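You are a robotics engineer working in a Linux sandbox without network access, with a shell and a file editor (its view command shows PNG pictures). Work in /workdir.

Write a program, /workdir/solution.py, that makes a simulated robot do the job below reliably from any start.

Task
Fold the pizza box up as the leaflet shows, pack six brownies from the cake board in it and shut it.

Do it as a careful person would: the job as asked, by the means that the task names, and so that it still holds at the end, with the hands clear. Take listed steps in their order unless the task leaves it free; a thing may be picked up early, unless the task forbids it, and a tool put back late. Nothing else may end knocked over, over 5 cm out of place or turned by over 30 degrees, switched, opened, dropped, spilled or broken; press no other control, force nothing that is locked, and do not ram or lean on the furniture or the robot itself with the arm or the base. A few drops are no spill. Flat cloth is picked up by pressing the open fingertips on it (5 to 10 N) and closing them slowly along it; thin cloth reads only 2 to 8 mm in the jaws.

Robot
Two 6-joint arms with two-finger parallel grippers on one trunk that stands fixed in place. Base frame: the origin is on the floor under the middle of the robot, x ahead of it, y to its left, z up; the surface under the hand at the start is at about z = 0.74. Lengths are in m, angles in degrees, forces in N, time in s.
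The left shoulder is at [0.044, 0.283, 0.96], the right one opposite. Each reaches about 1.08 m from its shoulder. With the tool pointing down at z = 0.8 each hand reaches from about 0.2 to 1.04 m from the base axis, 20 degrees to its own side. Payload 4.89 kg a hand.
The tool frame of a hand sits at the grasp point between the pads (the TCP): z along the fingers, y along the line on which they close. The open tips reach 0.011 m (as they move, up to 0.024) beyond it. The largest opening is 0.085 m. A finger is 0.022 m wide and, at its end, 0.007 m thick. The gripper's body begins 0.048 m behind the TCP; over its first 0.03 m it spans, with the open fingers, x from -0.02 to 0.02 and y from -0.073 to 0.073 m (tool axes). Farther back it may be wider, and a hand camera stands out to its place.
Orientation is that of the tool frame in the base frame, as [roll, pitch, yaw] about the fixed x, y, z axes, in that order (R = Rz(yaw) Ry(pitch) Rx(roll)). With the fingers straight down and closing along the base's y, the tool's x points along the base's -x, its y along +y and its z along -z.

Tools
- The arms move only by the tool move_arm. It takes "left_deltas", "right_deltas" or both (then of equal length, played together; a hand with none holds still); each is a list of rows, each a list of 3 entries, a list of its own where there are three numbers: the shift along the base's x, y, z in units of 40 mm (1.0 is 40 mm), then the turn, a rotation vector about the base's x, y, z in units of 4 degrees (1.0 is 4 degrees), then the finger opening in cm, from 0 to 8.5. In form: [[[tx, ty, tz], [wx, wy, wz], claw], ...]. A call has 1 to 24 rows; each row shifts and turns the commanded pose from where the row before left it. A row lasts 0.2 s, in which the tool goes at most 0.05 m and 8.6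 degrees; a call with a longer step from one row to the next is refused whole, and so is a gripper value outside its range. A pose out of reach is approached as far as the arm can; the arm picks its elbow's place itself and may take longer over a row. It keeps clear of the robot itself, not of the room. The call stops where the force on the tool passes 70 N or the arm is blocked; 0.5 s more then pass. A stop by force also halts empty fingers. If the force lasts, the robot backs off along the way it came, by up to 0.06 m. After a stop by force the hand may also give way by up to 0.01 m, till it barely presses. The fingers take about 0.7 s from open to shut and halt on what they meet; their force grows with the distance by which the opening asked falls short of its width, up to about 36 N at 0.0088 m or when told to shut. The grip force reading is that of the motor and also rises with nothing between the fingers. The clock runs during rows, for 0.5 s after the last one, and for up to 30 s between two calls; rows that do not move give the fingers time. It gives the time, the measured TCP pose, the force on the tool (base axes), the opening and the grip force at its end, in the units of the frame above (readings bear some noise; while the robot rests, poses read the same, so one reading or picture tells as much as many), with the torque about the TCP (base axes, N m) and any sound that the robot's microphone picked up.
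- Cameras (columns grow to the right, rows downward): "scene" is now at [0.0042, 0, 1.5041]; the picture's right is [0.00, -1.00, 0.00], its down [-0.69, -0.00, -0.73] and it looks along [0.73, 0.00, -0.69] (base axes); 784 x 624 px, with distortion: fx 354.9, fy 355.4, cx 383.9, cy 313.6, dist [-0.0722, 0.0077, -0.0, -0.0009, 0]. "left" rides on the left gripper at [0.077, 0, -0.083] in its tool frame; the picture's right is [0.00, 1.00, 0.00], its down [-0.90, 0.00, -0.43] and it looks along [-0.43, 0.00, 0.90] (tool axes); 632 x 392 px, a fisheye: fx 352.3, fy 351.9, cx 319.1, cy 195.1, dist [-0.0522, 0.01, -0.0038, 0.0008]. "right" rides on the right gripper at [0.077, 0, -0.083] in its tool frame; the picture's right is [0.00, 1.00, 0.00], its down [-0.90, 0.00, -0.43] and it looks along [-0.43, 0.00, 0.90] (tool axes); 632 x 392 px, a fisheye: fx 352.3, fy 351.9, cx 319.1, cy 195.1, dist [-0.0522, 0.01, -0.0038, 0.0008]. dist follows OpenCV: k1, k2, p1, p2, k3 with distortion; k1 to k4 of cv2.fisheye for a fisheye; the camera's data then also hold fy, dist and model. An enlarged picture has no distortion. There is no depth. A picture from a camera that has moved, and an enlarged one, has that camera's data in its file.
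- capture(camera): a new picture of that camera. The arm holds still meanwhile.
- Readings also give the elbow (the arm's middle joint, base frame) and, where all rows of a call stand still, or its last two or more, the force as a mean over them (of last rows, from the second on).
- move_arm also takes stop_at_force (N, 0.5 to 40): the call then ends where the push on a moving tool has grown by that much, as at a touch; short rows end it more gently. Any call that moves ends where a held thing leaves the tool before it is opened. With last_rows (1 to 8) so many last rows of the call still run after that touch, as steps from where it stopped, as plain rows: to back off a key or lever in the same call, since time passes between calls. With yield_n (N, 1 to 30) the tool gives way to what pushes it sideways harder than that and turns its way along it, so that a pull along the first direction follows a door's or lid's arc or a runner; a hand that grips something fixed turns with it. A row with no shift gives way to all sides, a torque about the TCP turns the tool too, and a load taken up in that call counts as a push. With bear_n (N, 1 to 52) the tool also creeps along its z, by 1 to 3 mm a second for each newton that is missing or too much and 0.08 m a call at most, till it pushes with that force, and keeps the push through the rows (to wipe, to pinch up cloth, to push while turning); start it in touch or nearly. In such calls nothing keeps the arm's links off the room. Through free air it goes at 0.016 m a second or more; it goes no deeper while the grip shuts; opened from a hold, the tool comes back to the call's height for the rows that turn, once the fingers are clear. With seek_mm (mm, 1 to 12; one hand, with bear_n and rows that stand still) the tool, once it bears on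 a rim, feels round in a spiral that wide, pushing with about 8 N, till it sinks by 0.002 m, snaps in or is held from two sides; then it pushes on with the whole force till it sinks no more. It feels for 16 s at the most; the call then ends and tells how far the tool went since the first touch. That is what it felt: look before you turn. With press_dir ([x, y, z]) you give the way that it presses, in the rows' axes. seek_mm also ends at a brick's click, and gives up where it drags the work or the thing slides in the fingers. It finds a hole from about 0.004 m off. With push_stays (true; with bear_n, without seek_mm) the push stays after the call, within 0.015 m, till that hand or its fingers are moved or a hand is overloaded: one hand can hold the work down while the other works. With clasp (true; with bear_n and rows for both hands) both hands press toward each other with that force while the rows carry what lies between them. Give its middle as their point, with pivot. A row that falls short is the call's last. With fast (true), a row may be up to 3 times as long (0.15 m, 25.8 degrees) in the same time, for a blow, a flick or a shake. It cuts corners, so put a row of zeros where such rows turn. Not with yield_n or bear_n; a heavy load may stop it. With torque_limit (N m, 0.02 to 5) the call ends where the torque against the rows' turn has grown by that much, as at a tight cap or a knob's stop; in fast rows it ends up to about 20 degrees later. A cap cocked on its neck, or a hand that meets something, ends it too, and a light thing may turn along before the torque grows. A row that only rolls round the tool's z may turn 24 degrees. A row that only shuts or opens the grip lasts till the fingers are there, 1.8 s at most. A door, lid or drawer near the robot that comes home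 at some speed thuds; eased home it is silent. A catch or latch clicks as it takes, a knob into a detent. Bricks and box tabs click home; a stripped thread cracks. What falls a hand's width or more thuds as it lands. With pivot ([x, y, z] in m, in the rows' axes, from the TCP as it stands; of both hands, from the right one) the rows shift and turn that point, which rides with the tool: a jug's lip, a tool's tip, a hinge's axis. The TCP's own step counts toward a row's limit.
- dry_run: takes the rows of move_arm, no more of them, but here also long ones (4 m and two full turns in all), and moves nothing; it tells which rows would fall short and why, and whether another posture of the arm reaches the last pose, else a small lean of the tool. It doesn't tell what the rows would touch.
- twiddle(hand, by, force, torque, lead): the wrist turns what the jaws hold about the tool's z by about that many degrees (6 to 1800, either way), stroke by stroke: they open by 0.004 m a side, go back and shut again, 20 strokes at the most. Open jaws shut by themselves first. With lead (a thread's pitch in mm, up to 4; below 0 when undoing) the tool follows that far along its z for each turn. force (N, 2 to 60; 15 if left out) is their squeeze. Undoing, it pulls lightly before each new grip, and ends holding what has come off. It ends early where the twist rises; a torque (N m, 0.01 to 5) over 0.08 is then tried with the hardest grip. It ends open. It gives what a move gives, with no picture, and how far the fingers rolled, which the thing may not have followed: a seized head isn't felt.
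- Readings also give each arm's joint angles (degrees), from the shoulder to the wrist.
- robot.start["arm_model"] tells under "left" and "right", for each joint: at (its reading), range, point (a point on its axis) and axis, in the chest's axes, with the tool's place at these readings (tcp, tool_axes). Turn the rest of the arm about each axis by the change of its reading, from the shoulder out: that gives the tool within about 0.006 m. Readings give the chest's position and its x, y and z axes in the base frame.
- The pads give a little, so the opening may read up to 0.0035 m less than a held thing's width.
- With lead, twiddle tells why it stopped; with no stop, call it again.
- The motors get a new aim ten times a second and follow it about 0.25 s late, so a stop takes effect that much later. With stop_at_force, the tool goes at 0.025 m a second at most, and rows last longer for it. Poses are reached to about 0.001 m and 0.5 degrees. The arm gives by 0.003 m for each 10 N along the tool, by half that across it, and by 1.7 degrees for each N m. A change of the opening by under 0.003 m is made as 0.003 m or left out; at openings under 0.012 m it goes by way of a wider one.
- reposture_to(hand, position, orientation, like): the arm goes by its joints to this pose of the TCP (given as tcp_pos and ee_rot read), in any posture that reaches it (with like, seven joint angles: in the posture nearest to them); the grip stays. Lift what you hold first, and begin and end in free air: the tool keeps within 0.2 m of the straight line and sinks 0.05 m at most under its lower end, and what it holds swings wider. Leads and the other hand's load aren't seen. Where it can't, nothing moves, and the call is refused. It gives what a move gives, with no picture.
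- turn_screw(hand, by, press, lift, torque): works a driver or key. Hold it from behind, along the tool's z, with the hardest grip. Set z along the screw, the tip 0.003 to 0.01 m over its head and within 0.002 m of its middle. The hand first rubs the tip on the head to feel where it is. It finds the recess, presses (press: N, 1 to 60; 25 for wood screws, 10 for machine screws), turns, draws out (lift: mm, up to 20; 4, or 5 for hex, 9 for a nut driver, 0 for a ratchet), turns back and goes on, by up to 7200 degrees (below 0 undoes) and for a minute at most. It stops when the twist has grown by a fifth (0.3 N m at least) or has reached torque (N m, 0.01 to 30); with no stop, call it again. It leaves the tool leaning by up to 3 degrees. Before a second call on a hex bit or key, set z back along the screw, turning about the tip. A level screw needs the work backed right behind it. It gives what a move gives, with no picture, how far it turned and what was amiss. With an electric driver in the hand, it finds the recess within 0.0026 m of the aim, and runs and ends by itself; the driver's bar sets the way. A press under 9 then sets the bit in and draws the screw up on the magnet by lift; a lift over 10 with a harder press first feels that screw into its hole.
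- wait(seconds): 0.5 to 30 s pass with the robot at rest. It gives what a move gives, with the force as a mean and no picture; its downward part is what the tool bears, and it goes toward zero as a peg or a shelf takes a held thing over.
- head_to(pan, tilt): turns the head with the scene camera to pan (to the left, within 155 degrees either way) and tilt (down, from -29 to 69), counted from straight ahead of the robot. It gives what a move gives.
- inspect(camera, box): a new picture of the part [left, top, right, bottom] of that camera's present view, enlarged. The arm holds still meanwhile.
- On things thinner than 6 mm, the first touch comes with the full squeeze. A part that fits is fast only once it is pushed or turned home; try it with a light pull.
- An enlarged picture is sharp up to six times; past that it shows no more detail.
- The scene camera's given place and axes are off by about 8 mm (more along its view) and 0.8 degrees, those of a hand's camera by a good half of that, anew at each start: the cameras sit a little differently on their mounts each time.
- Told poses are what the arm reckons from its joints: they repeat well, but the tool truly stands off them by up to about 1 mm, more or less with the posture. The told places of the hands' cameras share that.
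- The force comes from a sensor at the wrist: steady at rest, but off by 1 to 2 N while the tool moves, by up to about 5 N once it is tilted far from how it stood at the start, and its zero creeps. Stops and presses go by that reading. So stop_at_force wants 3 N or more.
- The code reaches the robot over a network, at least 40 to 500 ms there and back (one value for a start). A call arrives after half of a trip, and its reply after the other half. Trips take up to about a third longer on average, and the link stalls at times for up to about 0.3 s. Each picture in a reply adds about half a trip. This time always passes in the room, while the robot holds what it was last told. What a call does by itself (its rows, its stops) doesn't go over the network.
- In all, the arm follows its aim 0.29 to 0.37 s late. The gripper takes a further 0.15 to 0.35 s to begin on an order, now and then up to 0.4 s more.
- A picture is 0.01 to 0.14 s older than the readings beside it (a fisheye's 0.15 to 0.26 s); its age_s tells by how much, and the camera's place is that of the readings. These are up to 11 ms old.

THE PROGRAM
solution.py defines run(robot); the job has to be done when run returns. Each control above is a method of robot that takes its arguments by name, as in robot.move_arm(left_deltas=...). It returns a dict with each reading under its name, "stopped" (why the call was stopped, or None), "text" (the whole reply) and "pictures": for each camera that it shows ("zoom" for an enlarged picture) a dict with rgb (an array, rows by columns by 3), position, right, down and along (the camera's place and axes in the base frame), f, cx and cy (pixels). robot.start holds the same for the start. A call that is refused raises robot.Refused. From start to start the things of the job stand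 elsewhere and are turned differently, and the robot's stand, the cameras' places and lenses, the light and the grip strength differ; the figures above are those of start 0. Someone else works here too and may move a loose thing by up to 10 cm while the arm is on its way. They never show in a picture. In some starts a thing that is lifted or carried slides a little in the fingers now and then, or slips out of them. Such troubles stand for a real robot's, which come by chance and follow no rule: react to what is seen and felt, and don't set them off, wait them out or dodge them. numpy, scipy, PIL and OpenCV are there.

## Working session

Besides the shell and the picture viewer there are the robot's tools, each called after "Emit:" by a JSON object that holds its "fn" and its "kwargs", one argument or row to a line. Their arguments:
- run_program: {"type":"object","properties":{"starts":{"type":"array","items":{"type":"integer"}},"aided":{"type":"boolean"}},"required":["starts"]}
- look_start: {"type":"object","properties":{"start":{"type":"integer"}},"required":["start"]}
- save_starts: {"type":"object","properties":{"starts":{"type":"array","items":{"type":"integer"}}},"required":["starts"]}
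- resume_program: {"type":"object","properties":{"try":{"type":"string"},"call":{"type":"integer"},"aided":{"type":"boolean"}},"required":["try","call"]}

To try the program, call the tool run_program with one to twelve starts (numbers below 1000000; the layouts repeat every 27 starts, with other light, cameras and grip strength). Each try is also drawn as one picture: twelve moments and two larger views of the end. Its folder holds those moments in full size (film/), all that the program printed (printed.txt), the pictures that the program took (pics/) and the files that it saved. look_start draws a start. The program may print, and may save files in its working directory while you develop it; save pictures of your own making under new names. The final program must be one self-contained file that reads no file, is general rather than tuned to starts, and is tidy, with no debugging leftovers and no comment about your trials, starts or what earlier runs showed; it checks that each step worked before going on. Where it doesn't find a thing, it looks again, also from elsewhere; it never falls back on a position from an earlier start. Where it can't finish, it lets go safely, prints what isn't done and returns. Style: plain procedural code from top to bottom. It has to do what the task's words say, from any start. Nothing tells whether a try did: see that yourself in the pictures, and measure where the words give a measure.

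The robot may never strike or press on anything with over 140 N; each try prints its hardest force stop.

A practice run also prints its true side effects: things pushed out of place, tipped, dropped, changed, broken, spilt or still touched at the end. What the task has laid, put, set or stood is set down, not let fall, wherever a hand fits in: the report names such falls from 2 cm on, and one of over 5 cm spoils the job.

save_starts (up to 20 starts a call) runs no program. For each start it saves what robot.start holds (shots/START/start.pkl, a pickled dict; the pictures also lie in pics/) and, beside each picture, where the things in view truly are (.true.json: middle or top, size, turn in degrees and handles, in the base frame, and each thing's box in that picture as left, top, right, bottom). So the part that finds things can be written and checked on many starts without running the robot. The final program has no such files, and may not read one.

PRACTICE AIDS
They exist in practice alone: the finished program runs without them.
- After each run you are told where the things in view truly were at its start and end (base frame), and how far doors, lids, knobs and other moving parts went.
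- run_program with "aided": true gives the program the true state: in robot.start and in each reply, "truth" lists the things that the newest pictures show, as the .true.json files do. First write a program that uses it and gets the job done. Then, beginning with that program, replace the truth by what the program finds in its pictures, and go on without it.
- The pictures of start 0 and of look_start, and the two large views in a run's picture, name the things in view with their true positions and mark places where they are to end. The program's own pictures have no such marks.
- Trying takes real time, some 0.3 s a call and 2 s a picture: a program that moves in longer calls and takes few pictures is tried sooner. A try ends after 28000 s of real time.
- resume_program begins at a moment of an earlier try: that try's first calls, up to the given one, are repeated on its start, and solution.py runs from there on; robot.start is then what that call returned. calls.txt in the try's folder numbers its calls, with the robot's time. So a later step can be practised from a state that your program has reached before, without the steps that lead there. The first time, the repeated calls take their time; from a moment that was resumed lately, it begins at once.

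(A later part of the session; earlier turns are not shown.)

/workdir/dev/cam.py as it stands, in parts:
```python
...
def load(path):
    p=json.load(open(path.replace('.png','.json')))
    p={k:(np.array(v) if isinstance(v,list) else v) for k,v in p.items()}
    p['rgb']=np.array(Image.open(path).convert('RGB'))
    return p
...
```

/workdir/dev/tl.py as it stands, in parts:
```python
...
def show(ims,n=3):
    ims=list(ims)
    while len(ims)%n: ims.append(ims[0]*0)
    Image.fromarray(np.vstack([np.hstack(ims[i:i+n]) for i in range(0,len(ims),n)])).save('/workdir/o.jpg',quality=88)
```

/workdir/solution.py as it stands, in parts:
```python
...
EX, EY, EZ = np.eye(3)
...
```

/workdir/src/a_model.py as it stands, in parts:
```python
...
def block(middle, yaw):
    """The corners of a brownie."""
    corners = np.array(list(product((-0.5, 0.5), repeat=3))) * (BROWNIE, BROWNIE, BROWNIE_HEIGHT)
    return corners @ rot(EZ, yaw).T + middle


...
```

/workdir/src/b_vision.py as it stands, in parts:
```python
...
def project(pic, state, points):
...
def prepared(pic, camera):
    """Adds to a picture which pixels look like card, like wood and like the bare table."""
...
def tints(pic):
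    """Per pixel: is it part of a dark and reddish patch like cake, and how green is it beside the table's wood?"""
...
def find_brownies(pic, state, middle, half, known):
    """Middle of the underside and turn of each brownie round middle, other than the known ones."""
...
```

```bash
cd /workdir && cat src/c_motion.py
```

```text
# ---------------------------------------------------------------- motion, all in the box frame

def box_axes():
    return rot(EZ, S.state['yaw'])


def to_room(point):
    return box_axes() @ point + [S.state['x'], S.state['y'], TABLE]


def to_box(point):
    return box_axes().T @ (np.array(point) - [S.state['x'], S.state['y'], TABLE])


def reached(hand):
    return to_box(S.reading[hand + '_tcp_pos'])


def aimed(hand):
    return to_box(S.aim[hand][0])


def force(hand):
    return box_axes().T @ S.reading[hand + '_ft_force']


def grip(hand):
    return S.reading[hand + '_grip_width']


def sync(hand):
    """Takes the hand's measured pose as the one that the next rows start from."""
    turn = Rotation.from_euler('xyz', S.reading[hand + '_ee_rot'], degrees=True).as_matrix()
    S.aim[hand][:2] = np.array(S.reading[hand + '_tcp_pos']), turn


def leg(hand, point, turn=None, opening=None):
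    """Shift, rotation vector and opening that lead from the hand's aim to a waypoint, its new aim."""
    old_point, old_turn, old_opening = S.aim[hand]
    S.aim[hand] = [old_point if point is None else to_room(point),
                   old_turn if turn is None else box_axes() @ turn,
                   old_opening if opening is None else opening]
    spin = Rotation.from_matrix(S.aim[hand][1] @ old_turn.T).as_rotvec(degrees=True)
    return S.aim[hand][0] - old_point, spin, float(S.aim[hand][2])


def move(paths, step=0.04, turn=8.0, **options):
    """Plays a list of waypoints (point, tool axes, opening) for each hand in paths; None keeps a value.

    Returns why the robot stopped early, or None.
    """
    rows = {hand: [] for hand in paths}
    for i in range(max(map(len, paths.values()))):
        legs = {hand: leg(hand, *path[min(i, len(path) - 1)]) for hand, path in paths.items()}
        size = max(max(np.linalg.norm(shift) / step, np.linalg.norm(spin) / turn) for shift, spin, _ in legs.values())
        count = max(1, int(np.ceil(size - 1e-6)))
        for hand, (shift, spin, opening) in legs.items():
            rows[hand] += [[(shift / count / 0.04).tolist(), (spin / count / 4).tolist(), opening]] * count
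    if 'press_dir' in options:
        options['press_dir'] = (box_axes() @ options['press_dir']).tolist()
    for first in range(0, max(map(len, rows.values())), 24):
        S.reading = S.robot.move_arm(**{hand + '_deltas': rows[hand][first:first + 24] for hand in rows}, **options)
        if S.reading['stopped']:
            break
    stopped = S.reading['stopped']
    for hand in paths:
        astray = np.linalg.norm(reached(hand) - aimed(hand)) > 0.004 and np.linalg.norm(force(hand)) < 4
        if stopped or astray or 'bear_n' in options:
            sync(hand)
    if stopped and 'stop_at_force' not in options:
        raise Failed('the arm was stopped: ' + stopped)
    return stopped


def shift(hand, offset, opening=None, **options):
    return move({hand: [(aimed(hand) + offset, None, opening)]}, **options)


def jaws(hand, opening):
    move({hand: [(None, None, opening)]})


def rise(hands, height):
    """Takes the hands straight up, till their TCPs are at least that high."""
    for _ in range(2):
        low = [hand for hand in hands if reached(hand)[2] < height - 0.01]
        if low:
            move({hand: [((*aimed(hand)[:2], height),)] for hand in low})


def bear(hand, newtons, direction=-EZ, rows=6):
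    """Presses with a force that stays until this hand is moved again."""
    move({hand: [(None,)] * rows}, bear_n=newtons, push_stays=True, press_dir=direction)


def touch_card(hand):
    """Lowers the fingertips on to a panel that lies on the table."""
    move({hand: [((*aimed(hand)[:2], 0.04),)]}, step=0.02)
    if not shift(hand, -0.04 * EZ, step=0.002, stop_at_force=4):
        raise Failed('there is no card under the fingers')


def pin(hand, newtons):
    """Holds the box down from where the hand hovers, and looks where it lies now."""
    touch_card(hand)
    bear(hand, newtons)
    if look() > 0.015:
        raise Failed('the box moved as it was being held down')


def hover(paths):
    """Follows the waypoints, and the box too for as long as it is seen to have moved."""
    move(paths)
    for _ in range(4):
        moved = look()
        for hand in paths:
            if np.linalg.norm(S.aim[hand][0] - S.reading[hand + '_tcp_pos']) > 0.002:
                sync(hand)
        move({hand: path[-1:] for hand, path in paths.items()})
        if moved < 0.005:
            return
    raise Failed('the box does not lie still')


def park(hands=HANDS):
    rise(hands, 0.2)
    move({hand: [(to_box(PARKED[hand]), down(-S.state['yaw']))] for hand in hands})


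def require(condition, trouble):
    if not condition:
        raise Failed(trouble)


def holds_card(hand):
    return 0.0012 < grip(hand) < 0.005


# ---------------------------------------------------------------- looking

POSE = {'x': 0.03, 'y': 0.03, 'yaw': 5.0}


def mount(camera, size):
    return {(camera, i): size * (0.008 if i < 3 else 0.8) for i in range(6)}


def snapshot(camera):
    S.robot.wait(seconds=0.5)
    return prepared(S.robot.capture(camera=camera)['pictures'][camera], camera)


def turn_head(pan, tilt):
    S.reading = S.robot.head_to(pan=pan, tilt=tilt)
    S.scene = snapshot('scene')


def zoom(middle, half):
    """An enlarged picture of the head camera that reaches half to each side of a point in the room."""
    limit = np.array(S.scene['rgb'].shape[1::-1]) - 1
    size = half * S.scene['f'] / np.linalg.norm(middle - S.scene['position']) * np.array([1, 0.8])
    centre = np.clip(project(S.scene, S.state, middle), size, limit - size)
    box = [int(value) for value in (*(centre - size), *(centre + size))]
    return prepared(S.robot.inspect(camera='scene', box=box)['pictures']['zoom'], 'scene')


def zoom_on_box(wider=0.0):
    corners = outline(S.state)
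    return zoom((corners.min(0) + corners.max(0)) / 2, np.ptp(corners[:, 1]) / 2 + 0.08 + wider)


def expect(angles, loose=True):
    """Notes how hinges stand now; the loose ones are fitted anew in every picture."""
    S.state.update(angles)
    S.loose = (S.loose - set(angles)) | (set(angles) if loose else set())


def fit_box(pic, start, reaches=(0.012, 0.005, 0.002)):
    """Fits the box to a picture and, if it matches, takes over its place and the hinges that can be seen."""
    state, doubt, matches = fit([pic], start, {**POSE, **dict.fromkeys(sorted(S.loose, key=str), 8.0)}, reaches)
    if matches:
        S.state.update({key: state[key] for key in (*POSE, 'front', 'back', 'lid')})
    return matches


def look():
    """Finds the box anew and tells how far any corner of its floor is from where it was thought to be."""
    corners = [(s * HALF_X, e * HALF_Y, 0) for s in (-1, 1) for e in (-1, 1)]
    before = [to_room(corner) for corner in corners]
    if not fit_box(zoom_on_box(), S.state):
        pic = zoom_on_box(0.14)
        start = search(pic, S.state, S.state['yaw'] + np.arange(-45, 46, 5.0))
        require(fit_box(pic, start, (0.02, 0.012, 0.005, 0.002)), 'the box is not to be seen')
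    return max(np.linalg.norm(to_room(corner) - place) for corner, place in zip(corners, before))


def find_blank(attempt):
    """Finds the flat blank and, from views of it from three sides, how the cameras sit on their mounts."""
    park()
    turn_head(8 + 10 * attempt, 44)
    S.state = search(S.scene, S.state, np.arange(-90, 90, 5.0))
    S.state = fit([zoom_on_box()], S.state, POSE, (0.025, 0.012, 0.005))[0]
    x, y, _ = to_room((0, 0.075, 0))
    views = []
    for yaw, place in ((80, (min(x, 0.7), y - 0.21)), (0, (min(x - 0.1, 0.66), y)), (-80, (min(x, 0.7), y + 0.21))):
        point = np.array([*place, TABLE + 0.34]) - down(yaw) @ [0.077, 0, -0.083]
        move({'left': [(to_box(point), down(yaw - S.state['yaw']), 8.5)]})
        views.append(snapshot('left'))
    park(['left'])
    state = fit(views, S.state, POSE, (0.035, 0.02, 0.01))[0]
    state, _, seen_by_hand = fit(views, state, {**POSE, **mount('left', 0.6)})
    state, _, seen_by_head = fit([zoom_on_box()], state, mount('scene', 1), (0.04, 0.025, 0.012, 0.005, 0.002))
    believable = all(abs(state[key]) < 4 * spread for key, spread in mount('scene', 1).items())
    require(seen_by_hand and seen_by_head and believable, 'the flat box is not to be seen')
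    S.state = state


def free_brownies(wanted):
    """The brownies that stand outside the box; looks farther round if there are fewer than wanted."""
    for half in (0.22, 0.3, 0.42):
        found = single_brownies(zoom(S.board, half), S.state)
        found = [(place, yaw) for place, yaw in found if np.abs(to_box(place)[:2]).max() > 0.11]
        if len(found) >= wanted:
            break
    return found


def find_board(attempt):
    """Finds the six brownies, and from them the outline of their board."""
    S.board = to_room((0, -0.3 - 0.1 * attempt, 0))
    rough = single_brownies(zoom(S.board, 0.42), S.state)
    require(rough, 'no brownie is to be seen')
    S.board = np.median([place for place, _ in rough], 0)
    places = np.array([place[:2] for place, _ in free_brownies(6)], np.float32)
    require(len(places) >= 6, 'six brownies are not to be seen')
    middle, size, turn = cv2.minAreaRect(places)
    S.board_corners = cv2.boxPoints((middle, np.add(size, 0.075), turn))
```

```bash
cd /workdir && cat src/d_tray.py
```

```text
# ---------------------------------------------------------------- sides, ears and front wall

def slide_blank(goal):
    """Slides and turns the flat blank under the open left fingers."""
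    spot = (-0.08, 0.112)
    hover({'left': [((*spot, 0.12), down(), 8.5), ((*spot, 0.07), down(), 8.5)]})
    touch_card('left')
    height = reached('left')[2]
    move({'left': [(None,)] * 3}, bear_n=8)
    S.state.update(goal)
    move({'left': [((*spot, height), down())]}, step=0.008, turn=3, bear_n=8)
    rise(['left'], 0.12)
    look()


def place_blank(attempt):
    """Brings the blank to where both arms reach all of it, clear of the board."""
    if not attempt:
        nearest = min(outline(S.state)[:, 0].min(), S.board_corners[:, 0].min())
        S.work = {'x': np.clip(nearest + 0.085, 0.7, 0.735),
                  'y': max(0.18, S.board_corners[:, 1].max() + 0.225), 'yaw': 3.0}
    for _ in range(5):
        miss = {key: S.work[key] - S.state[key] for key in POSE}
        if np.hypot(miss['x'], miss['y']) < 0.012 and abs(miss['yaw']) < 3.5:
            return
        slide_blank({**S.work, 'yaw': S.work['yaw'] + 0.15 * miss['yaw']})
    raise Failed('the flat box does not follow the fingers')


def seat(hand, edge, out, newtons):
    """Presses the flank of the shut fingers against a cut edge that lies on the table."""
    point = edge + out * (FINGER + 0.005)
    move({hand: [(point + (TIP + 0.004) * EZ,)]}, step=0.01)
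    on_table = shift(hand, -0.0055 * EZ, step=0.001, stop_at_force=3)
    height = (reached(hand)[2] if on_table else TIP) - 0.0005
    require(height < TIP + 0.0015, 'the fingers do not get down beside an edge')
    move({hand: [(point + height * EZ,)]})
    require(shift(hand, -0.016 * out, step=0.0012, stop_at_force=5), 'the fingers do not meet an edge')
    move({hand: [(None,)] * 6}, bear_n=newtons, push_stays=True, press_dir=-out)


def arc(hand, out, radius, first, last, ease=0.0, **options):
    """Carries the hand up round a crease; out is the direction from the crease to the hand."""
    start = aimed(hand) - radius * (out * cos(first) + EZ * sin(first))
    angles = np.linspace(first, last, int((last - first) / 2.5) + 1)[1:]
    move({hand: [(start + radius * (out * cos(a) + EZ * sin(a)) + out * ease * (a - first) / (last - first),)
                 for a in angles]}, **options)


def fold_side(attempt, s):
    """Lifts a side by friction on its edge and creases it far past upright, as it springs back."""
    y, out = 0.035, s * EX
    holder = down(0, (-0.3 * s - 0.3, -1), 35)
    hover({'left': [((s * 0.17, y, 0.14), down(), 0), ((s * 0.17, y, 0.1), down(), 0)],
           'right': [((-0.01 * s, -0.08, 0.14), holder, 0), ((-0.01 * s, -0.05, 0.1), holder, 0)]})
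    pin('right', 45)
    edge = np.array([s * (HALF_X + WALL), y, 0])
    move({'left': [(edge + out * (FINGER + 0.005) + 0.035 * EZ,)]})
    zero = force('left')
    for newtons in (13, 15, 17):
        seat('left', edge, out, newtons)
        arc('left', out, WALL, 0, 24, bear_n=newtons, press_dir=-out)
        lifted = (force('left') - zero) @ out > 3
        move({'left': [((edge[0] + s * (FINGER + 0.012), y, aimed('left')[2]),)]}, step=0.008)
        if lifted:
            break
    seat('left', edge, out, 10)
    arc('left', out, WALL, 8, 60, 0.002)

    def pushing(a):
        return ((s * (HALF_X + FINGER + 0.042 * cos(a) + 0.001 * sin(a)), y,
                 TIP + 0.001 + 0.042 * sin(a) - 0.001 * cos(a)),)

    move({'left': [pushing(90)]}, step=0.004)
    move({'left': [pushing(a) for a in range(95, 156, 5)]})
    folded = np.linalg.norm(force('left') - zero) > 3.5
    move({'left': [pushing(a) for a in (159, 163, 166)]})
    move({'left': [pushing(a) for a in range(150, 59, -15)]})
    rise(HANDS, 0.14)
    require(folded, 'a side does not come up')
    expect({('side', s): 82, ('ear', s, -1): -28, ('ear', s, 1): -28})


def pin_inner_wall():
    holder = down(90, (0, -1), 40)
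    hover({'right': [((-0.02, -0.19, 0.14), holder, 0), ((-0.02, -0.18, 0.09), holder, 0)]})
    pin('right', 10)


def fold_ear(attempt, s, e):
    """Takes an ear between the jaws and swings it in, far past its place."""
    if reached('right')[2] > 0.05:
        pin_inner_wall()
    else:
        look()
    leaning = rot(EY, s * (2 if (s, e) == (1, -1) else 8))

    def holding(a, opening, above=0.0):
        swing = rot(EZ, s * e * a)
        point = np.array([0, e * EAR_Y, 0.022 + TIP + above]) + swing @ [0, e * 0.047, 0]
        return leaning @ point + [s * HALF_X, 0, CARD / 2], leaning @ swing @ down(-s * e * 90), opening

    first = (-25, 10, 60)[attempt]
    move({'left': [holding(first, 5.5, 0.09)]})
    move({'left': [holding(first, 5.5)]}, step=0.015)
    jaws('left', 0)
    require(holds_card('left'), 'an ear is not between the fingers')
    move({'left': [holding(a, 0) for a in np.linspace(first, 158, 27)[1:]]})
    held = holds_card('left')
    move({'left': [holding(a, 0) for a in np.linspace(158, 85, 10)[1:]]})
    jaws('left', 2)
    move({'left': [holding(85, 2, 0.09)]})
    require(held, 'an ear slipped from the fingers')
    expect({('ear', s, e): 83})


def lift_front(attempt):
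    """Lifts the front wall with the inner wall, by friction on the inner wall's short edge."""
    holder, edge = down(-90, (0, 1), 35), np.array([-INNER_X, -0.185, 0])
    beside = edge - EX * 0.023
    rise(HANDS, 0.14)
    hover({'left': [((0, -0.04, 0.15), holder, 0), ((0, -0.05, 0.1), holder, 0)],
           'right': [(beside + 0.14 * EZ, down(), 0), (beside + 0.1 * EZ, down(), 0)]})
    pin('left', 48)
    move({'right': [(beside + 0.04 * EZ,)]})
    seat('right', edge, -EX, 10 + 2 * attempt)
    radius = -edge[1] - HALF_Y
    arc('right', -EY, radius, 0, 40, bear_n=10 + 2 * attempt, press_dir=EX)
    if force('right')[0] < -4:
        arc('right', -EY, radius, 40, 88, bear_n=8 + 2 * attempt, press_dir=EX)
    lifted = force('right')[0] < -4 and reached('right')[2] > 0.11
    shift('right', -0.025 * EX, step=0.008)
    rise(HANDS, 0.15)
    require(lifted, 'the front wall does not come up')
    expect({'front': 39})


def pin_floor():
    """Holds the floor down with the left hand, leaving the front wall free."""
    if reached('left')[2] > 0.05:
        holder = down(0, (0, 1), 35)
        hover({'left': [((0, 0.035, 0.15), holder, 0), ((0, 0.035, 0.11), holder, 0)]})
        pin('left', 30)


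def bend_inner_wall(attempt):
    """Creases the inner wall, so that pressing on it later rolls it over and doesn't flatten the front."""
    pin_floor()

    def holding(front, bend, opening, back=0.0):
        point = (np.array([-0.02, -HALF_Y, CARD / 2]) + WALL * across(180 - front)
                 + WALL_TOP * across(180 - front - 0.15 * bend) + 0.03 * across(180 - front - bend))
        turn = rot(EX, 90 - front - bend) @ rot(EY, -20)
        return point + turn @ EZ * (TIP + back), turn @ down(), opening

    front = S.state['front']
    move({'right': [((-0.12, -0.2, 0.15), None, 4.5), holding(front, 0, 4.5, 0.05)]})
    move({'right': [holding(front, 0, 4.5)]}, step=0.015)
    jaws('right', 0)
    require(holds_card('right'), 'the inner wall is not between the fingers')
    move({'right': [holding(*angles, 0) for angles in ((39, 30), (35, 60), (25, 85), (15, 105))]}, turn=5, step=0.005)
    held = holds_card('right')
    move({'right': [holding(30, 52, 0)]}, turn=5, step=0.005)
    jaws('right', 3)
    move({'right': [holding(30, 52, 3, 0.05)]})
    require(held, 'the inner wall slipped from the fingers')
    expect({'front': 36, 'inner': 46})


def roll_front(attempt):
    """The right hand stands the front wall up and bears on its top, the left rolls the inner wall down."""
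    pin_floor()
    turn = down(90, (0, -1), 30)

    def behind_ridge(front, off=0.0):
        point = (np.array([-0.018, -HALF_Y, CARD / 2]) + (WALL + WALL_TOP) * across(180 - front)
                 + (CARD / 2 + off) * across(270 - front))
        slid = FINGER * np.clip((90 - front) / 40, 0, 1)
        return point + rot(EX, 30) @ [0, -slid, TIP + 0.002], turn, 0

    start = behind_ridge(30, 0.015)[0]
    move({'right': [(start + [0, -0.03, 0.08], turn, 0), (start + [0, -0.01, 0], turn, 0)]})
    move({'right': [behind_ridge(a) for a in range(30, 91, 5)]})
    bear('right', 20)
    rise(['left'], 0.15)
    expect({'front': 90, 'top': 4, 'inner': 58})
    look()

    def on_inner_wall(bend):
        ridge = np.array([0.024, -HALF_Y, CARD / 2 + WALL]) + WALL_TOP * across(90 - np.clip(bend - 100, 0, 80))
        point = ridge + 0.039 * across(90 - bend) + (CARD / 2 + FINGER * abs(sin(bend - 125))) * across(180 - bend)
        return point + TIP * across(55), down(-90, (0, 1), 35), 0

    point, axes, _ = on_inner_wall(60)
    move({'left': [(point + 0.03 * EZ, axes, 0)]})
    for first, last in ((60, 120), (125, 140), (145, 160), (165, 170), (175, 180), (185, 185)):
        move({'left': [on_inner_wall(bend) for bend in range(first, last + 1, 5)]})
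        require(np.linalg.norm(force('left')) < 50, 'the inner wall jams')
    bear('left', 8, -EY, 8)
    sounds = S.reading['text']
    for first, last, newtons in ((30, 15, 25), (15, 0, 35), (0, 0, 50)):
        sync('right')
        tip = reached('right') - TIP * across(90 + first)
        move({'right': [(tip + TIP * across(90 + a), down(90, (0, -1), a)) for a in np.linspace(first, last, 7)[1:]]},
             bear_n=newtons, push_stays=True, press_dir=-EZ)
        sounds += S.reading['text']
    rise(['right'], 0.11)
    move({'right': [((-0.02, -0.18, 0.16),)]})
    sync('left')
    shift('left', (0, 0.03, 0.03))
    rise(HANDS, 0.16)
    require('click' in sounds, 'the tabs of the inner wall do not click into their slots')
    expect(dict.fromkeys(['front', 'top', 'inner', ('side', -1), ('side', 1), ('ear', -1, -1), ('ear', 1, -1)], 89.5), False)
```

```bash
cd /workdir && cat src/e_lid.py
```

```text
# ---------------------------------------------------------------- back wall, lid, wings and flap

def on_front_wall(tilt, opening=0, above=0.0):
    return tilted(np.array([0, -0.0828, 0.048 + above]), tilt), rot(EX, tilt) @ down(), opening


def take_tray():
    """Grips the finished front wall with the right hand."""
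    if S.tray_held:
        return
    rise(['right'], 0.14)
    hover({'right': [on_front_wall(0, 4, 0.1), on_front_wall(0, 4, 0.06)]})
    touched = move({'right': [on_front_wall(0, 4)]}, step=0.005, stop_at_force=8)
    require(not touched, 'the fingers do not fit over the front wall')
    jaws('right', 0)
    require(0.005 < grip('right') < 0.012, 'the front wall is not between the fingers')
    S.tray_held = True


def tilt_tray(tilt):
    if tilt != S.state['tilt']:
        move({'right': [on_front_wall(a) for a in np.linspace(S.state['tilt'], tilt, 9)[1:]]})
        S.state['tilt'] = tilt


def slide_tray(goal):
    take_tray()
    tilt_tray(0)
    S.state.update(goal)
    move({'right': [on_front_wall(0)]}, step=0.012, turn=3)


def release_tray():
    if S.tray_held:
        tilt_tray(0)
        jaws('right', 3)
        S.tray_held = False
        rise(['right'], 0.14)


def tuck_back_ear(attempt, s):
    """Creases a back ear further, so that it doesn't stand in the back wall's way."""
    move({'left': [((0, 0.2, 0.2), down(), 0)]})
    slide_tray({**S.work, 'yaw': 8.0})
    look()

    def pushing(a, height=0.022):
        along, behind = np.array([-s * sin(a), cos(a), 0]), np.array([s * cos(a), sin(a), 0])
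        room = CARD / 2 + FINGER * abs(behind[0]) + 0.0135 * abs(behind[1])
        return (np.array([s * HALF_X, EAR_Y, height + TIP]) + 0.04 * along + room * behind,)

    move({'left': [pushing(65, 0.09), pushing(65)]})
    move({'left': [pushing(a) for a in np.linspace(65, 174, 14)]})
    move({'left': [pushing(a) for a in np.linspace(174, 80, 8)] + [pushing(80, 0.09)]})
    expect({('ear', s, 1): 91}, False)


def measure_lid(angles):
    """Looks for the lid at these slopes of the back wall; returns the slope of the lid."""
    pic = zoom_on_box(0.03)
    S.state['back'] = max(angles, key=lambda a: cover(pic, {**S.state, 'back': a}))
    require(fit_box(pic, S.state, (0.02, 0.012, 0.005, 0.002)), 'the lid is not to be seen')
    return S.state['back'] + S.state['lid']


def raise_lid(attempt):
    """Tips the box so that the flap lifts off the table, and raises lid and back wall from beneath."""
    take_tray()
    turn = down(0, (0, 1), 45)

    def beneath(a):
        return np.array([0, HALF_Y, CARD / 2]) + 0.225 * across(a) - 0.006 * across(a + 90) + TIP * across(45), turn

    move({'left': [((0, 0.2, 0.22), None, 0), ((0, 0.41, 0.2), turn)]})
    tilt_tray(14 + 3 * attempt)
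    move({'left': [((0, 0.41, 0.075),), ((0, 0.335, 0.075),)]})
    move({'left': [beneath(a) for a in np.linspace(18, 35, 7)],
          'right': [on_front_wall(a) for a in np.linspace(S.state['tilt'] - 2, 0, 7)]})
    S.state['tilt'] = 0
    move({'left': [beneath(a) for a in range(40, 101, 5)]})
    move({'left': [beneath(a) for a in range(90, 19, -10)]})
    shift('left', 0.11 * across(10))
    rise(['left'], 0.3)
    expect({'back': 28, 'lid': 3})
    require(measure_lid(range(0, 61, 4)) > 12, 'the lid does not come up')


def lid_frame(back, lid, tilt=0):
    """The middle of the lid's crease, the direction along the lid and that out of its inner face."""
    crease = tilted(np.array([0, HALF_Y, CARD / 2]) + WALL * across(back), tilt)
    return crease, across(tilt + back + lid), across(tilt + back + lid + 90)


def offer_lid():
    """Tips the box so that the left hand can get at the lid's edges, and looks where they are."""
    take_tray()
    tilt_tray(18)
    measure_lid(S.state['back'] + np.arange(-20, 21, 4))


def fold_wing(attempt, s):
    """Takes a wing by its front corner and creases it past square."""
    offer_lid()
    crease, along, inward = lid_frame(S.state['back'], S.state['lid'], S.state['tilt'])

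    def holding(a, opening, back=0.0):
        out = s * cos(a) * EX + sin(a) * inward
        z = -(cos(8) * along + sin(8) * out)
        x = -s * (cos(8) * out - sin(8) * along)
        return crease + s * WING_X * EX + 0.125 * along + 0.031 * out - z * (TIP + back), tool(z, np.cross(z, x)), opening

    first = 25 * attempt
    move({'left': [holding(first, 6.5, 0.12)]})
    move({'left': [holding(first, 6.5)]}, step=0.02)
    jaws('left', 0)
    held = holds_card('left')
    move({'left': [holding(a, 0) for a in np.linspace(first, 110, 17)[1:]]})
    held = held and holds_card('left')
    move({'left': [holding(a, 0) for a in np.linspace(110, 55, 8)[1:]]})
    jaws('left', 2.5)
    move({'left': [holding(55, 2.5, 0.12)]})
    require(held, 'a wing is not between the fingers')
    expect({('wing', s): 55})


def fold_flap(attempt):
    """Takes the flap and creases it past square while the box comes down level."""
    offer_lid()
    back, lid, tilt = (S.state[key] for key in ('back', 'lid', 'tilt'))

    def holding(done, a, opening, off=0.0):
        tipped, slope = tilt * (1 - done), back + (12 - back) * done
        crease, along, _ = lid_frame(slope, lid, tipped)
        way = tipped + slope + lid + a
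        return crease + LID * along + (0.022 + TIP + off) * across(way), rot(EX, way - 90) @ down(), opening

    first = 25 * attempt
    move({'left': [holding(0, first, 6.5, 0.08)]})
    move({'left': [holding(0, first, 6.5)]}, step=0.02)
    jaws('left', 0)
    held = holds_card('left')
    shares = np.linspace(0, 1, 20)[1:]
    move({'left': [holding(done, first + (125 - first) * done, 0) for done in shares],
          'right': [on_front_wall(tilt * (1 - done)) for done in shares]})
    S.state['tilt'] = 0
    held = held and holds_card('left')
    move({'left': [holding(1, a, 0) for a in np.linspace(125, 64, 10)[1:]]})
    jaws('left', 3)
    move({'left': [holding(1, 64, 3, 0.07)]})
    rise(['left'], 0.28)
    require(held, 'the flap is not between the fingers')
    expect({'flap': 65, 'back': 19, 'lid': 5})


# ---------------------------------------------------------------- brownies

# Place of each brownie on the floor, and the Y at which it is lowered before it goes there.
SLOTS = [(x, y, lowered) for y, lowered in ((0.054, 0.045), (0.006, -0.006), (-0.043, -0.047)) for x in (0.033, -0.033)]
GRIP_TIP = 0.0202                   # from the TCP to the fingertips when they hold a brownie


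def bring_tray(attempt):
    """Sets the box beside the board, where the right hand reaches both, and presses its front wall home again."""
    slide_tray({'x': S.work['x'], 'y': S.board_corners[:, 1].max() + 0.11, 'yaw': 0.0})
    release_tray()
    park(['left'])
    hover({'right': [on_front_wall(0, 0, 0.07), on_front_wall(0, 0, 0.045)]})
    shift('right', -0.025 * EZ, step=0.002, stop_at_force=5)
    bear('right', 25)
    rise(['right'], 0.14)


def step_aside():
    rise(['right'], 0.14)
    move({'right': [(to_box((0.66, S.board[1] - 0.27, 0.96)), down(90), 6)]})


def filled_slots():
    cake, _ = tints(zoom(to_room((0, 0, 0.02)), 0.2))
    return cake


def pack_brownie(attempt, slot):
    """Takes the farthest brownie with a light grip and sets it down in a slot."""
    x, y, lowered = slot
    step_aside()
    look()
    left = len(SLOTS) - SLOTS.index(slot)
    brownies = free_brownies(left)
    require(brownies, 'no brownie is to be seen')
    place, yaw = max(brownies, key=lambda b: np.linalg.norm(b[0][:2] - (0.06, -0.42)))
    lean = 14 if y > 0 else 0
    turn = down(90, (0, -1), lean)
    offset = (0.003 + FINGER * sin(lean)) * EZ + GRIP_TIP * across(90 + lean)
    spin = rot(EZ, yaw - S.state['yaw'])
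    point = to_box(place) + spin @ offset
    move({'right': [((*point[:2], 0.13), spin @ turn, 6.2)]})
    move({'right': [(point + 0.03 * EZ,)]}, step=0.025)
    require(not move({'right': [(point,)]}, step=0.005, stop_at_force=5), 'the fingers do not fit over a brownie')
    jaws('right', 3.5)
    require(grip('right') > 0.036, 'no brownie is between the fingers')
    move({'right': [((*point[:2], 0.075 + offset[2]),)]}, step=0.02)
    move({'right': [(offset + (x, lowered, 0.075), turn)]}, step=0.03)
    move({'right': [(offset + (x, lowered, 0.007),), (offset + (x, y, 0.0032),)]}, step=0.015)
    move({'right': [(None, None, 5.0)] * 4})
    rise(['right'], 0.14)


# ---------------------------------------------------------------- shutting

def palm(back, lid, out, far, slant, lean, off=0.0):
    """The open left hand: one fingertip lies on the lid's back, the other is at X = far.

    With slant, the far one reaches round the lid's edge on to the wing.
    """
    crease, along, inward = lid_frame(back, lid)
    line = cos(slant) * EX + sin(slant) * inward
    z = -across(90 - lean)
    turn = tool(z - line * (z @ line), line)
    near = crease + out * along + EX * (far - 0.085 * line[0]) - inward * (0.001 + off + FINGER * abs(turn[:, 0] @ inward))
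    return near + 0.0425 * line - 0.011 * turn[:, 2], turn, 8.5


def on_near_wing(lid, x):
    crease, along, inward = lid_frame(90, lid)
    turn = rot(EX, 15) @ down(0, (-1, 0), 25)
    return crease + 0.11 * along + 0.03 * inward + x * EX + turn @ [FINGER, 0, -TIP], turn, 0


def tuck_wings(attempt):
    """Swings the lid over with the left hand while both wings are held in, till they are inside the sides."""
    step_aside()
    measure_lid(range(0, 61, 4))
    back, lid = S.state['back'], S.state['lid']
    point, turn, opening = palm(back - 7, lid, 0.142, 0.0425, 0, 55)
    waiting = on_near_wing(25, -0.16)
    hover({'left': [((0, 0.42, 0.24), turn, opening), (point + [0, 0.1, 0.03], turn, opening)],
           'right': [(waiting[0] + 0.05 * EZ, *waiting[1:])]})
    move({'left': [(point + [0, 0.06, 0.02],), (point,)]})
    move({'left': [palm(a, lid + (15 - lid) * (a - back) / (80 - back), 0.142, 0.0425, 0, 55)
                   for a in np.linspace(back, 80, 13)]})
    move({'left': [palm(80 + 10 * k, 15 + 10 * k, 0.142 - 0.032 * k, 0.0425 + 0.08 * k, 0, 55)
                   for k in np.linspace(0, 1, 6)[1:]]})
    move({'left': [palm(90, 25, 0.11, 0.122, 21, 55)], 'right': [on_near_wing(25, -0.122)]}, step=0.015, turn=4)
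    move({'left': [palm(90, 25, 0.11, 0.09, 21, 55)], 'right': [on_near_wing(25, -0.09)]}, step=0.005)
    for first in (25, 45):
        angles = np.linspace(first, first + 20, 8)[1:]
        move({'left': [palm(90, a, 0.11, 0.09, 21, min(55, 90 - a)) for a in angles],
              'right': [on_near_wing(a, -0.09) for a in angles]})
    move({'left': [palm(90, 65, 0.11, 0.115, 21, 25)], 'right': [on_near_wing(65, -0.115)]}, step=0.006)
    move({'left': [palm(90, 65, 0.11, 0.115, 21, 25, 0.05)], 'right': [((-0.15, -0.13, 0.16),)]})
    expect({'back': 90, ('wing', -1): 88, ('wing', 1): 88}, False)
    expect({'lid': 63})
    step_aside()
    look()


def shoehorn(lid, flap):
    """The shut right fingers on the outside of the flap, above the front wall's top."""
    crease, along, _ = lid_frame(90, lid)
    way, turn = 90 + lid + flap, down(90, (0, -1), 15)
    top = crease + LID * along
    point = top + across(way) * min(0.032, (top[2] - 0.066) / -sin(way)) - CARD / 2 * across(way + 90)
    return point + turn @ [FINGER, 0, -TIP], turn, 0


def shut_lid(attempt):
    """Lowers the lid while the right hand guides the flap in behind the front wall, then presses it home."""
    point, turn, _ = shoehorn(70, 50)
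    hover({'left': [palm(90, 60, 0.1, 0.0425, 0, 25, 0.05)], 'right': [(point + [0, -0.1, 0.06], turn, 0)]})
    move({'left': [palm(90, 72, 0.1, 0.0425, 0, 25)]}, step=0.01, turn=4)
    move({'right': [(point + [0, -0.02, 0.03],), (point,)]})
    move({'right': [shoehorn(70, flap) for flap in range(55, 110, 6)]})
    angles = np.linspace(70, 80, 6)[1:]
    move({'left': [palm(90, a + 2 + 0.2 * (a - 70), 0.1, 0.0425, 0, 25) for a in angles],
          'right': [shoehorn(a, 179 - a) for a in angles]})
    move({'right': [(aimed('right') + [0, -0.03, 0.005],), (aimed('right') + [-0.05, -0.15, 0.1],)]}, step=0.02)
    move({'left': [palm(90, a, 0.1, 0.0425, 0, 25) for a in (86, 88, 90)]}, step=0.005)
    move({'left': [(None,)] * 8}, bear_n=12, press_dir=-EZ)
    home = reached('left')[2] < 0.069
    park()
    require(home, 'the lid does not go down')
    expect({'flap': 89}, False)
    expect({'lid': 90})
    look()
    require(S.state['lid'] > 86, 'the lid does not stay shut')


# ---------------------------------------------------------------- the job

def clear_hands():
    """Lets go of whatever is held and takes both hands out of the way."""
    for hand in HANDS:
        sync(hand)
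    if 0.0012 < grip('left') < 0.02:
        jaws('left', 3)
    release_tray()
    if 0.0012 < grip('right') < 0.02:
        jaws('right', 3)
    park()


STEPS = [
    ('finding the flat box', find_blank, ()),
    ('finding the brownies', find_board, ()),
    ('laying the flat box within reach', place_blank, ()),
    *[('folding up the sides', fold_side, (s,)) for s in (-1, 1)],
    *[('folding in the ears', fold_ear, (s, e)) for e in (1, -1) for s in (-1, 1)],
    ('raising the front wall', lift_front, ()),
    ('creasing the inner wall', bend_inner_wall, ()),
    ('rolling the front wall over', roll_front, ()),
    *[('tucking in the back ears', tuck_back_ear, (s,)) for s in (-1, 1)],
    ('raising the lid', raise_lid, ()),
    *[('folding in the wings', fold_wing, (s,)) for s in (-1, 1)],
    ('folding in the flap', fold_flap, ()),
    ('bringing the box to the board', bring_tray, ()),
    *[('packing the brownies', pack_brownie, (slot,)) for slot in SLOTS],
    ('tucking in the wings', tuck_wings, ()),
    ('shutting the lid', shut_lid, ()),
]


def begin(robot):
    S.robot, S.reading = robot, robot.start
    S.aim = {hand: [None, None, 8.5] for hand in HANDS}
    for hand in HANDS:
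        sync(hand)
    S.state = dict.fromkeys(['tilt', *POSE, *HINGES, *mount('scene', 0), *mount('left', 0)], 0.0)
    S.state['x'] = 0.75
    S.loose, S.tray_held = set(), False


def carry_out(step, arguments):
    """Tries a step up to three times; returns what went wrong if it never worked."""
    for attempt in range(3):
        try:
            step(attempt, *arguments)
            return None
        except (Failed, S.robot.Refused) as error:
            trouble = error
            clear_hands()
    return trouble


def run(robot):
    begin(robot)
    for number, (_, step, arguments) in enumerate(STEPS):
        trouble = carry_out(step, arguments)
        if trouble:
            undone = dict.fromkeys(name for name, _, _ in STEPS[number:])
            print(f'Stopped because {trouble}. Not done: {", ".join(undone)}.')
            return
    print('The box is folded, packed with six brownies and shut.')
```

```bash
cd /workdir && cat dev/hooks.py dev/mk.py dev/tb.py dev/tl.py dev/ed.py g; sed -n '/^def single_brownies/,$p' keep/src_049/b_vision.py; ls runs | tail -30
```

```text
# ================================================================ DEV HOOKS
import sys as _sys, pickle as _pickle, time as _time, traceback as _tb
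np.set_printoptions(precision=1,suppress=True,linewidth=200)
_D=SimpleNamespace(calls=0,truth={},now={},snaps=[],looks=[],pics=0)
def _log(*a):
    with open('log.txt','a') as f: print(*a,file=f)
def _ab(n): return ''.join(w[0] for w in n.split())
class _Robot:
    def __init__(s,r): s._r=r; s.start=r.start; s.Refused=r.Refused
    def __getattr__(s,n):
        def call(**k):
            _D.calls+=1; r=getattr(s._r,n)(**k)
            if 'truth' in r:
                _D.now={t['name'].replace('pizza box ',''):t for t in r['truth']}; _D.list=r['truth']; _D.truth.update(_D.now)
            for l in r.get('text','').splitlines():
                if 'heard' in l: _log('   ',l)
            return r
        return call
def _angles(all=False):
    return ' '.join('%s=%.0f'%(_ab(n),t['now']) for n,t in sorted((_D.truth if all else _D.now).items()) if abs(t.get('now',0))>1.5 and (all or abs(t['now']-89.5)>2.5))
def _boxerr():
    b=_D.now.get('pizza box')
    if not b: return 'box?'
    d=to_box(b['centre'])*1000; return 'box(%.1f %.1f %.1f%s)'%(d[0],d[1],(b['yaw']-S.state['yaw']+90)%180-90,' tilt%d'%b['tilt'] if b['tilt'] else '')
def _where():
    f=_sys._getframe(2); names=[]
    while f and f.f_code.co_name not in ('carry_out','run','_carry'):
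        if not f.f_code.co_name.startswith('_'): names.append((f.f_code.co_name,f.f_lineno))
        f=f.f_back
    return '%s:%d'%names[-1]+('/'+names[-2][0] if len(names)>1 else '') if names else '-'
_move0=move
def _move(paths,*a,**k):
    want={h:next((w[0] for w in p[::-1] if w[0] is not None),None) for h,p in paths.items()}
    try: return _move0(paths,*a,**k)
    finally:
        out=[]
        for h in paths:
            e=0 if want[h] is None or 'bear_n' in k or S.reading['stopped'] else np.linalg.norm(reached(h)-want[h])*1000
            out.append('%s%s F%s w%.1f%s'%(h[0],reached(h)*1000,force(h),grip(h)*1000,' OFF%.0f'%e if e>3.5 else ''))
        _log('  m',_D.calls,_where(),*out,('STOP '+S.reading['stopped'][:60]) if S.reading['stopped'] else '',_angles(),_boxerr())
move=_move
_fit0=fit
def _fit(pics,state,spread,*a):
    r=_fit0(pics,state,spread,*a); _D.last=r
    _D.looks.append((_D.calls,dict(state),dict(spread),a,r,dict(_D.now)))
    return r
fit=_fit
_fb0=fit_box
def _fb(pic,start,*a):
    ok=_fb0(pic,start,*a); st,doubt,_=_D.last
    _log('  LOOK',_D.calls,_where(),'ok' if ok else 'NOMATCH',_boxerr(),'sd %.1f %.1f %.1f'%(doubt['x']*1000,doubt['y']*1000,doubt['yaw']),' '.join('%s=%.0f'%(n,st[n]) for n in ('front','back','lid') if n in doubt),'| true',_angles())
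    return ok
fit_box=_fb
_carry0=carry_out
def _carry(step,arguments):
    n=[i for i,s in enumerate(STEPS) if s[1] is step and s[2]==arguments][0]
    _D.snaps.append((n,_D.calls,{k:v for k,v in vars(S).items() if k not in ('robot','reading','scene')}))
    _D.snaps[-1]=_pickle.loads(_pickle.dumps(_D.snaps[-1]))
    _pickle.dump((_D.snaps,_D.looks),open('snap.pkl','wb'))
    def _step(attempt,*args):
        try: step(attempt,*args)
        except Exception as e:
            _log('FAIL',n,step.__name__,args,attempt,'call',_D.calls,e,'|',_angles(),_boxerr())
            if not isinstance(e,Failed): _log(_tb.format_exc())
            raise
    r=_carry0(_step,arguments)
    _log('STEP',n,step.__name__,arguments,'call',_D.calls,'t%.0f'%S.reading['clock'],'(%.3f %.3f %.1f)'%(S.state['x'],S.state['y'],S.state['yaw']),_boxerr(),_angles())
    return r
carry_out=_carry
_run0=run
def run(robot):
    global begin
    if _RESUME:
        n,_D.calls,saved=_pickle.loads(_RESUME); _begin0=begin
        def begin(r):
            S.robot=r; vars(S).update(saved); S.scene=snapshot('scene'); S.reading=r.wait(seconds=0.5)
        STEPS[:n]=[('-',(lambda *a:None),())]*n
        global carry_out
        carry_out=lambda step,a:None if step.__name__=='<lambda>' else _carry(step,a)
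    del STEPS[_UNTIL:]
    try: _run0(_Robot(robot))
    finally:
        _pickle.dump((_D.snaps,_D.looks),open('snap.pkl','wb'))
        _log('END',_angles(True),[(np.round(to_box(t['centre'])*1000).astype(int).tolist(),t['tilt']) for t in getattr(_D,'list',[]) if t['name']=='brownie'])
"""mk.py [final] [until=N] [resume=RUN:STEP]"""
import sys,glob,pickle
src=''.join(open(f).read() for f in sorted(glob.glob('/workdir/src/*.py')))
opt=dict((a.split('=')+[''])[:2] for a in sys.argv[1:])
if 'final' not in opt:
    res=None
    if 'resume' in opt:
        run,n=opt['resume'].split(':'); d=glob.glob('/workdir/runs/%s*'%run)[0]
        snap=[s for s in pickle.load(open(d+'/snap.pkl','rb'))[0] if s[0]==int(n)][0]; res=pickle.dumps(snap); print('resume',d.split('/')[-1],'call',snap[1])
    src+=open('/workdir/dev/hooks.py').read()+'_RESUME=%r\n_UNTIL=%s\n'%(res,opt.get('until',99))
exec(compile(src,'solution.py','exec'),{})
open('/workdir/solution.py','w').write(src); print('built',src.count('\n'),'lines')
import time
exec(open('/workdir/dev/tl.py').read())
old={}; exec(''.join(open('/workdir/keep/src_049/%s.py'%f).read() for f in ('a_model','b_vision')),old)
for s in range(27):
    f=glob.glob('/workdir/shots/%d/pics/*scene.png'%s)[0]; p=prepared(load(f),'scene')
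    T=json.load(open(f.replace('.png','.true.json')))['things']; key=[k for k in T[0] if k in('middle','centre','top')][0]
    st={'x':5,'y':5,'yaw':0,**{('scene',i):0 for i in range(6)}}
    B=np.array([t[key] for t in T if t['name']=='brownie']); t=time.time()
    L=find_brownies(p,st,np.array([0.75,-0.1,0]),0.42,[])
    E=np.array([q-B[np.linalg.norm(B-q,axis=1).argmin()]+[0,0,.01] for q,_ in L])*1000
    print(s,len(L),'%.1fs'%(time.time()-t),'spread',np.abs(E-np.median(E,0)).max(0).round(1),'z',np.abs(E[:,2]).max().round(),end=' | ' if s%3<2 else '\n')
"""offline access to the fits of a run"""
import pickle,glob,sys,json
sys.path.insert(0,'/workdir/dev')
from cam import load
from PIL import Image
for f in ('a_model','b_vision'): exec(open('/workdir/src/%s.py'%f).read())
np.set_printoptions(precision=2,suppress=True,linewidth=170)
def looks(run):
    d='/workdir/runs/'+run
    L=pickle.load(open(d+'/snap.pkl','rb'))[1]
    Z=sorted(glob.glob(d+'/pics/*_zoom.png'),key=lambda f:int(f.split('/')[-1].split('_')[0]))
    calls=[int(l.split()[0]) for l in open(d+'/calls.txt') if 'inspect' in l]
    return [(l,Z[calls.index(l[0])]) for l in L if l[0] in calls]
def overlay(pic,st,w=520):
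    im=pic['rgb'].copy(); fr=panel_frames(st)
    found,_=find_edges(pic,st,0.002)
    for n,(t,s) in fr.items():
        uv=project(pic,st,np.array([(x,y,0) for x,y in PANELS[n][3]])@t.T+s); cv2.polylines(im,[np.round(uv).astype(np.int32)],True,(0,0,255),1)
    for n,e in found.items():
        for p in project(pic,st,e[0]@fr[n][0].T+fr[n][1]): cv2.circle(im,tuple(np.round(p).astype(int)),2,(0,255,0),-1)
    return cv2.resize(im,(w,int(w*0.8)),interpolation=cv2.INTER_AREA)
def show(ims,n=3):
    ims=list(ims)
    while len(ims)%n: ims.append(ims[0]*0)
    Image.fromarray(np.vstack([np.hstack(ims[i:i+n]) for i in range(0,len(ims),n)])).save('/workdir/o.jpg',quality=88)
def sub(f,a,b,n=1):
    p='/workdir/src/'+f+'.py'; s=open(p).read()
    assert s.count(a)>=1,('missing',a[:60]); assert n==0 or s.count(a)==n,('count',s.count(a),a[:60])
    open(p,'w').write(s.replace(a,b))
def func(f,name,new):
    import re
    p='/workdir/src/'+f+'.py'; s=open(p).read(); i=s.index('def %s('%name)
    m=re.search(r'\n\n\n(?=\S)',s[i:]); j=i+m.start() if m else len(s.rstrip('\n'))
    s=s[:i]+new.strip('\n')+s[j:] if new else s[:i]+s[j+3:]
    open(p,'w').write(s)
#!/bin/bash
# g RUN [pattern]: step summary (or matching lines) of the logs of a run
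cd /workdir; for d in runs/$1*; do echo "== $d"; grep -E "${2:-^STEP|^FAIL|^END|NOMATCH|Error}" $d/log.txt | sed -E 's/ +/ /g; s/\[ /[/g; s/ \]/]/g' | cut -c1-${W:-210}; done
def single_brownies(pic, state):
    """Middle of the underside and turn of each brownie that stands free on the board or the table."""
    cake, greenness = tints(pic)
    size = BROWNIE * pic['f'] / 1.05
    cake = cv2.morphologyEx(cake, cv2.MORPH_OPEN, np.ones((int(size / 30) * 2 + 1,) * 2, np.uint8))
    ring = np.array([(-0.028, -0.015, 0), (-0.028, 0, 0), (-0.028, 0.015, 0), (-0.018, 0.028, 0), (-0.018, -0.028, 0)])
    brownies = []
    for contour in cv2.findContours(cake, cv2.RETR_EXTERNAL, cv2.CHAIN_APPROX_SIMPLE)[0]:
        area = cv2.contourArea(cv2.convexHull(contour))
        if not 0.5 < area / size ** 2 < 2 or cv2.contourArea(contour) < 0.6 * area:
            continue
        place, yaw, miss = fit_brownie(pic, state, contour[:, 0], TABLE + BOARD)
        ground = np.median(sample(greenness, project(pic, state, place + ring @ rot(EZ, yaw).T)[None]))
        if ground < 1.025:
            place, yaw, miss = fit_brownie(pic, state, contour[:, 0], TABLE)
        if miss < 0.0018 and 0.9 < ground < 1.18:
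            brownies.append((place, yaw))
    return brownies
037_start6
038_start6
039_start6
040_start6
041_start6
042_start6
043_start6
044_start6
045_start11
045_start13
045_start15
045_start17
045_start5
046_start0
046_start6
047_start6
048_start0
048_start6
049_start1
049_start10
049_start11
049_start15
049_start2
049_start3
049_start5
049_start8
050_start1
050_start15
051_start1
051_start15
```

```bash
cd /workdir && sed -n '/^def tints/,/^def single_brownies/p' keep/src_049/b_vision.py; cat > dev/tb2.py <<'E'
exec(open('/workdir/dev/tl.py').read())
ims=[]
for s in map(int,sys.argv[1:]):
    f=glob.glob('/workdir/shots/%d/pics/*scene.png'%s)[0]; p=prepared(load(f),'scene')
    st={'x':5,'y':5,'yaw':0,**{('scene',i):0 for i in range(6)}}
    L=find_brownies(p,st,np.array([0.75,-0.1,0]),0.42,[])
    im=p['rgb'].copy(); c=tints(p)[0]; m=im.copy(); m[c>0]=(255,0,0); m[p['bare']>0]=(0,120,0)
    for q,y in L:
        uv=project(p,st,block(q+0.01*EZ,y)); cv2.polylines(im,[cv2.convexHull(uv.astype(np.int32))],True,(0,255,0),1)
    ims+=[im[130:430,180:640],m[130:430,180:640]]
show(ims,4)
E
python3 dev/tb2.py 0 1 2 3 5 8
```

```text
def tints(pic):
    """Per pixel: is it dark and reddish like cake, and how green is it beside the table's wood?"""
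    rgb = cv2.GaussianBlur(pic['rgb'].astype(np.float32), (0, 0), 1.0) + 1
    red, green, _ = cv2.split(rgb / np.median(rgb[pic['wood'] > 0], 0))
    cake = (green < 0.53) & (green < 1.12 * red) | (green < 0.62) & (green < 0.92 * red)
    return cake.astype(np.uint8), green / red


def fit_brownie(pic, state, contour, base):
    """Fits a block with rounded edges that stands at the height base to a dark patch.

    Returns its place and turn, and how far its outline is from that of the patch.
    """
    ways = np.array([(cos(a), sin(a)) for a in range(0, 360, 10)]).T
    extent = (contour @ ways).max(0) + 0.5
    radius = 0.002
    half = BROWNIE / 2 - radius
    corners = np.array([(x, y, z) for x in (-half, half) for y in (-half, half)
                        for z in (radius, BROWNIE_HEIGHT - radius)])

    def misses(p):
        room = corners @ rot(EZ, p[2]).T + [p[0], p[1], base]
        pixel = np.linalg.norm(room[0] - pic['position']) / pic['f']
        return ((project(pic, state, room) @ ways).max(0) - extent) * pixel + radius

    best = min((least_squares(misses, [0.75, 0, yaw], x_scale=[1, 1, 2000]) for yaw in (-25, 25)),
               key=lambda result: result.cost)
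    return np.array([*best.x[:2], base]), (best.x[2] + 45) % 90 - 45, np.sqrt(np.mean(best.fun ** 2))


def single_brownies(pic, state):
```

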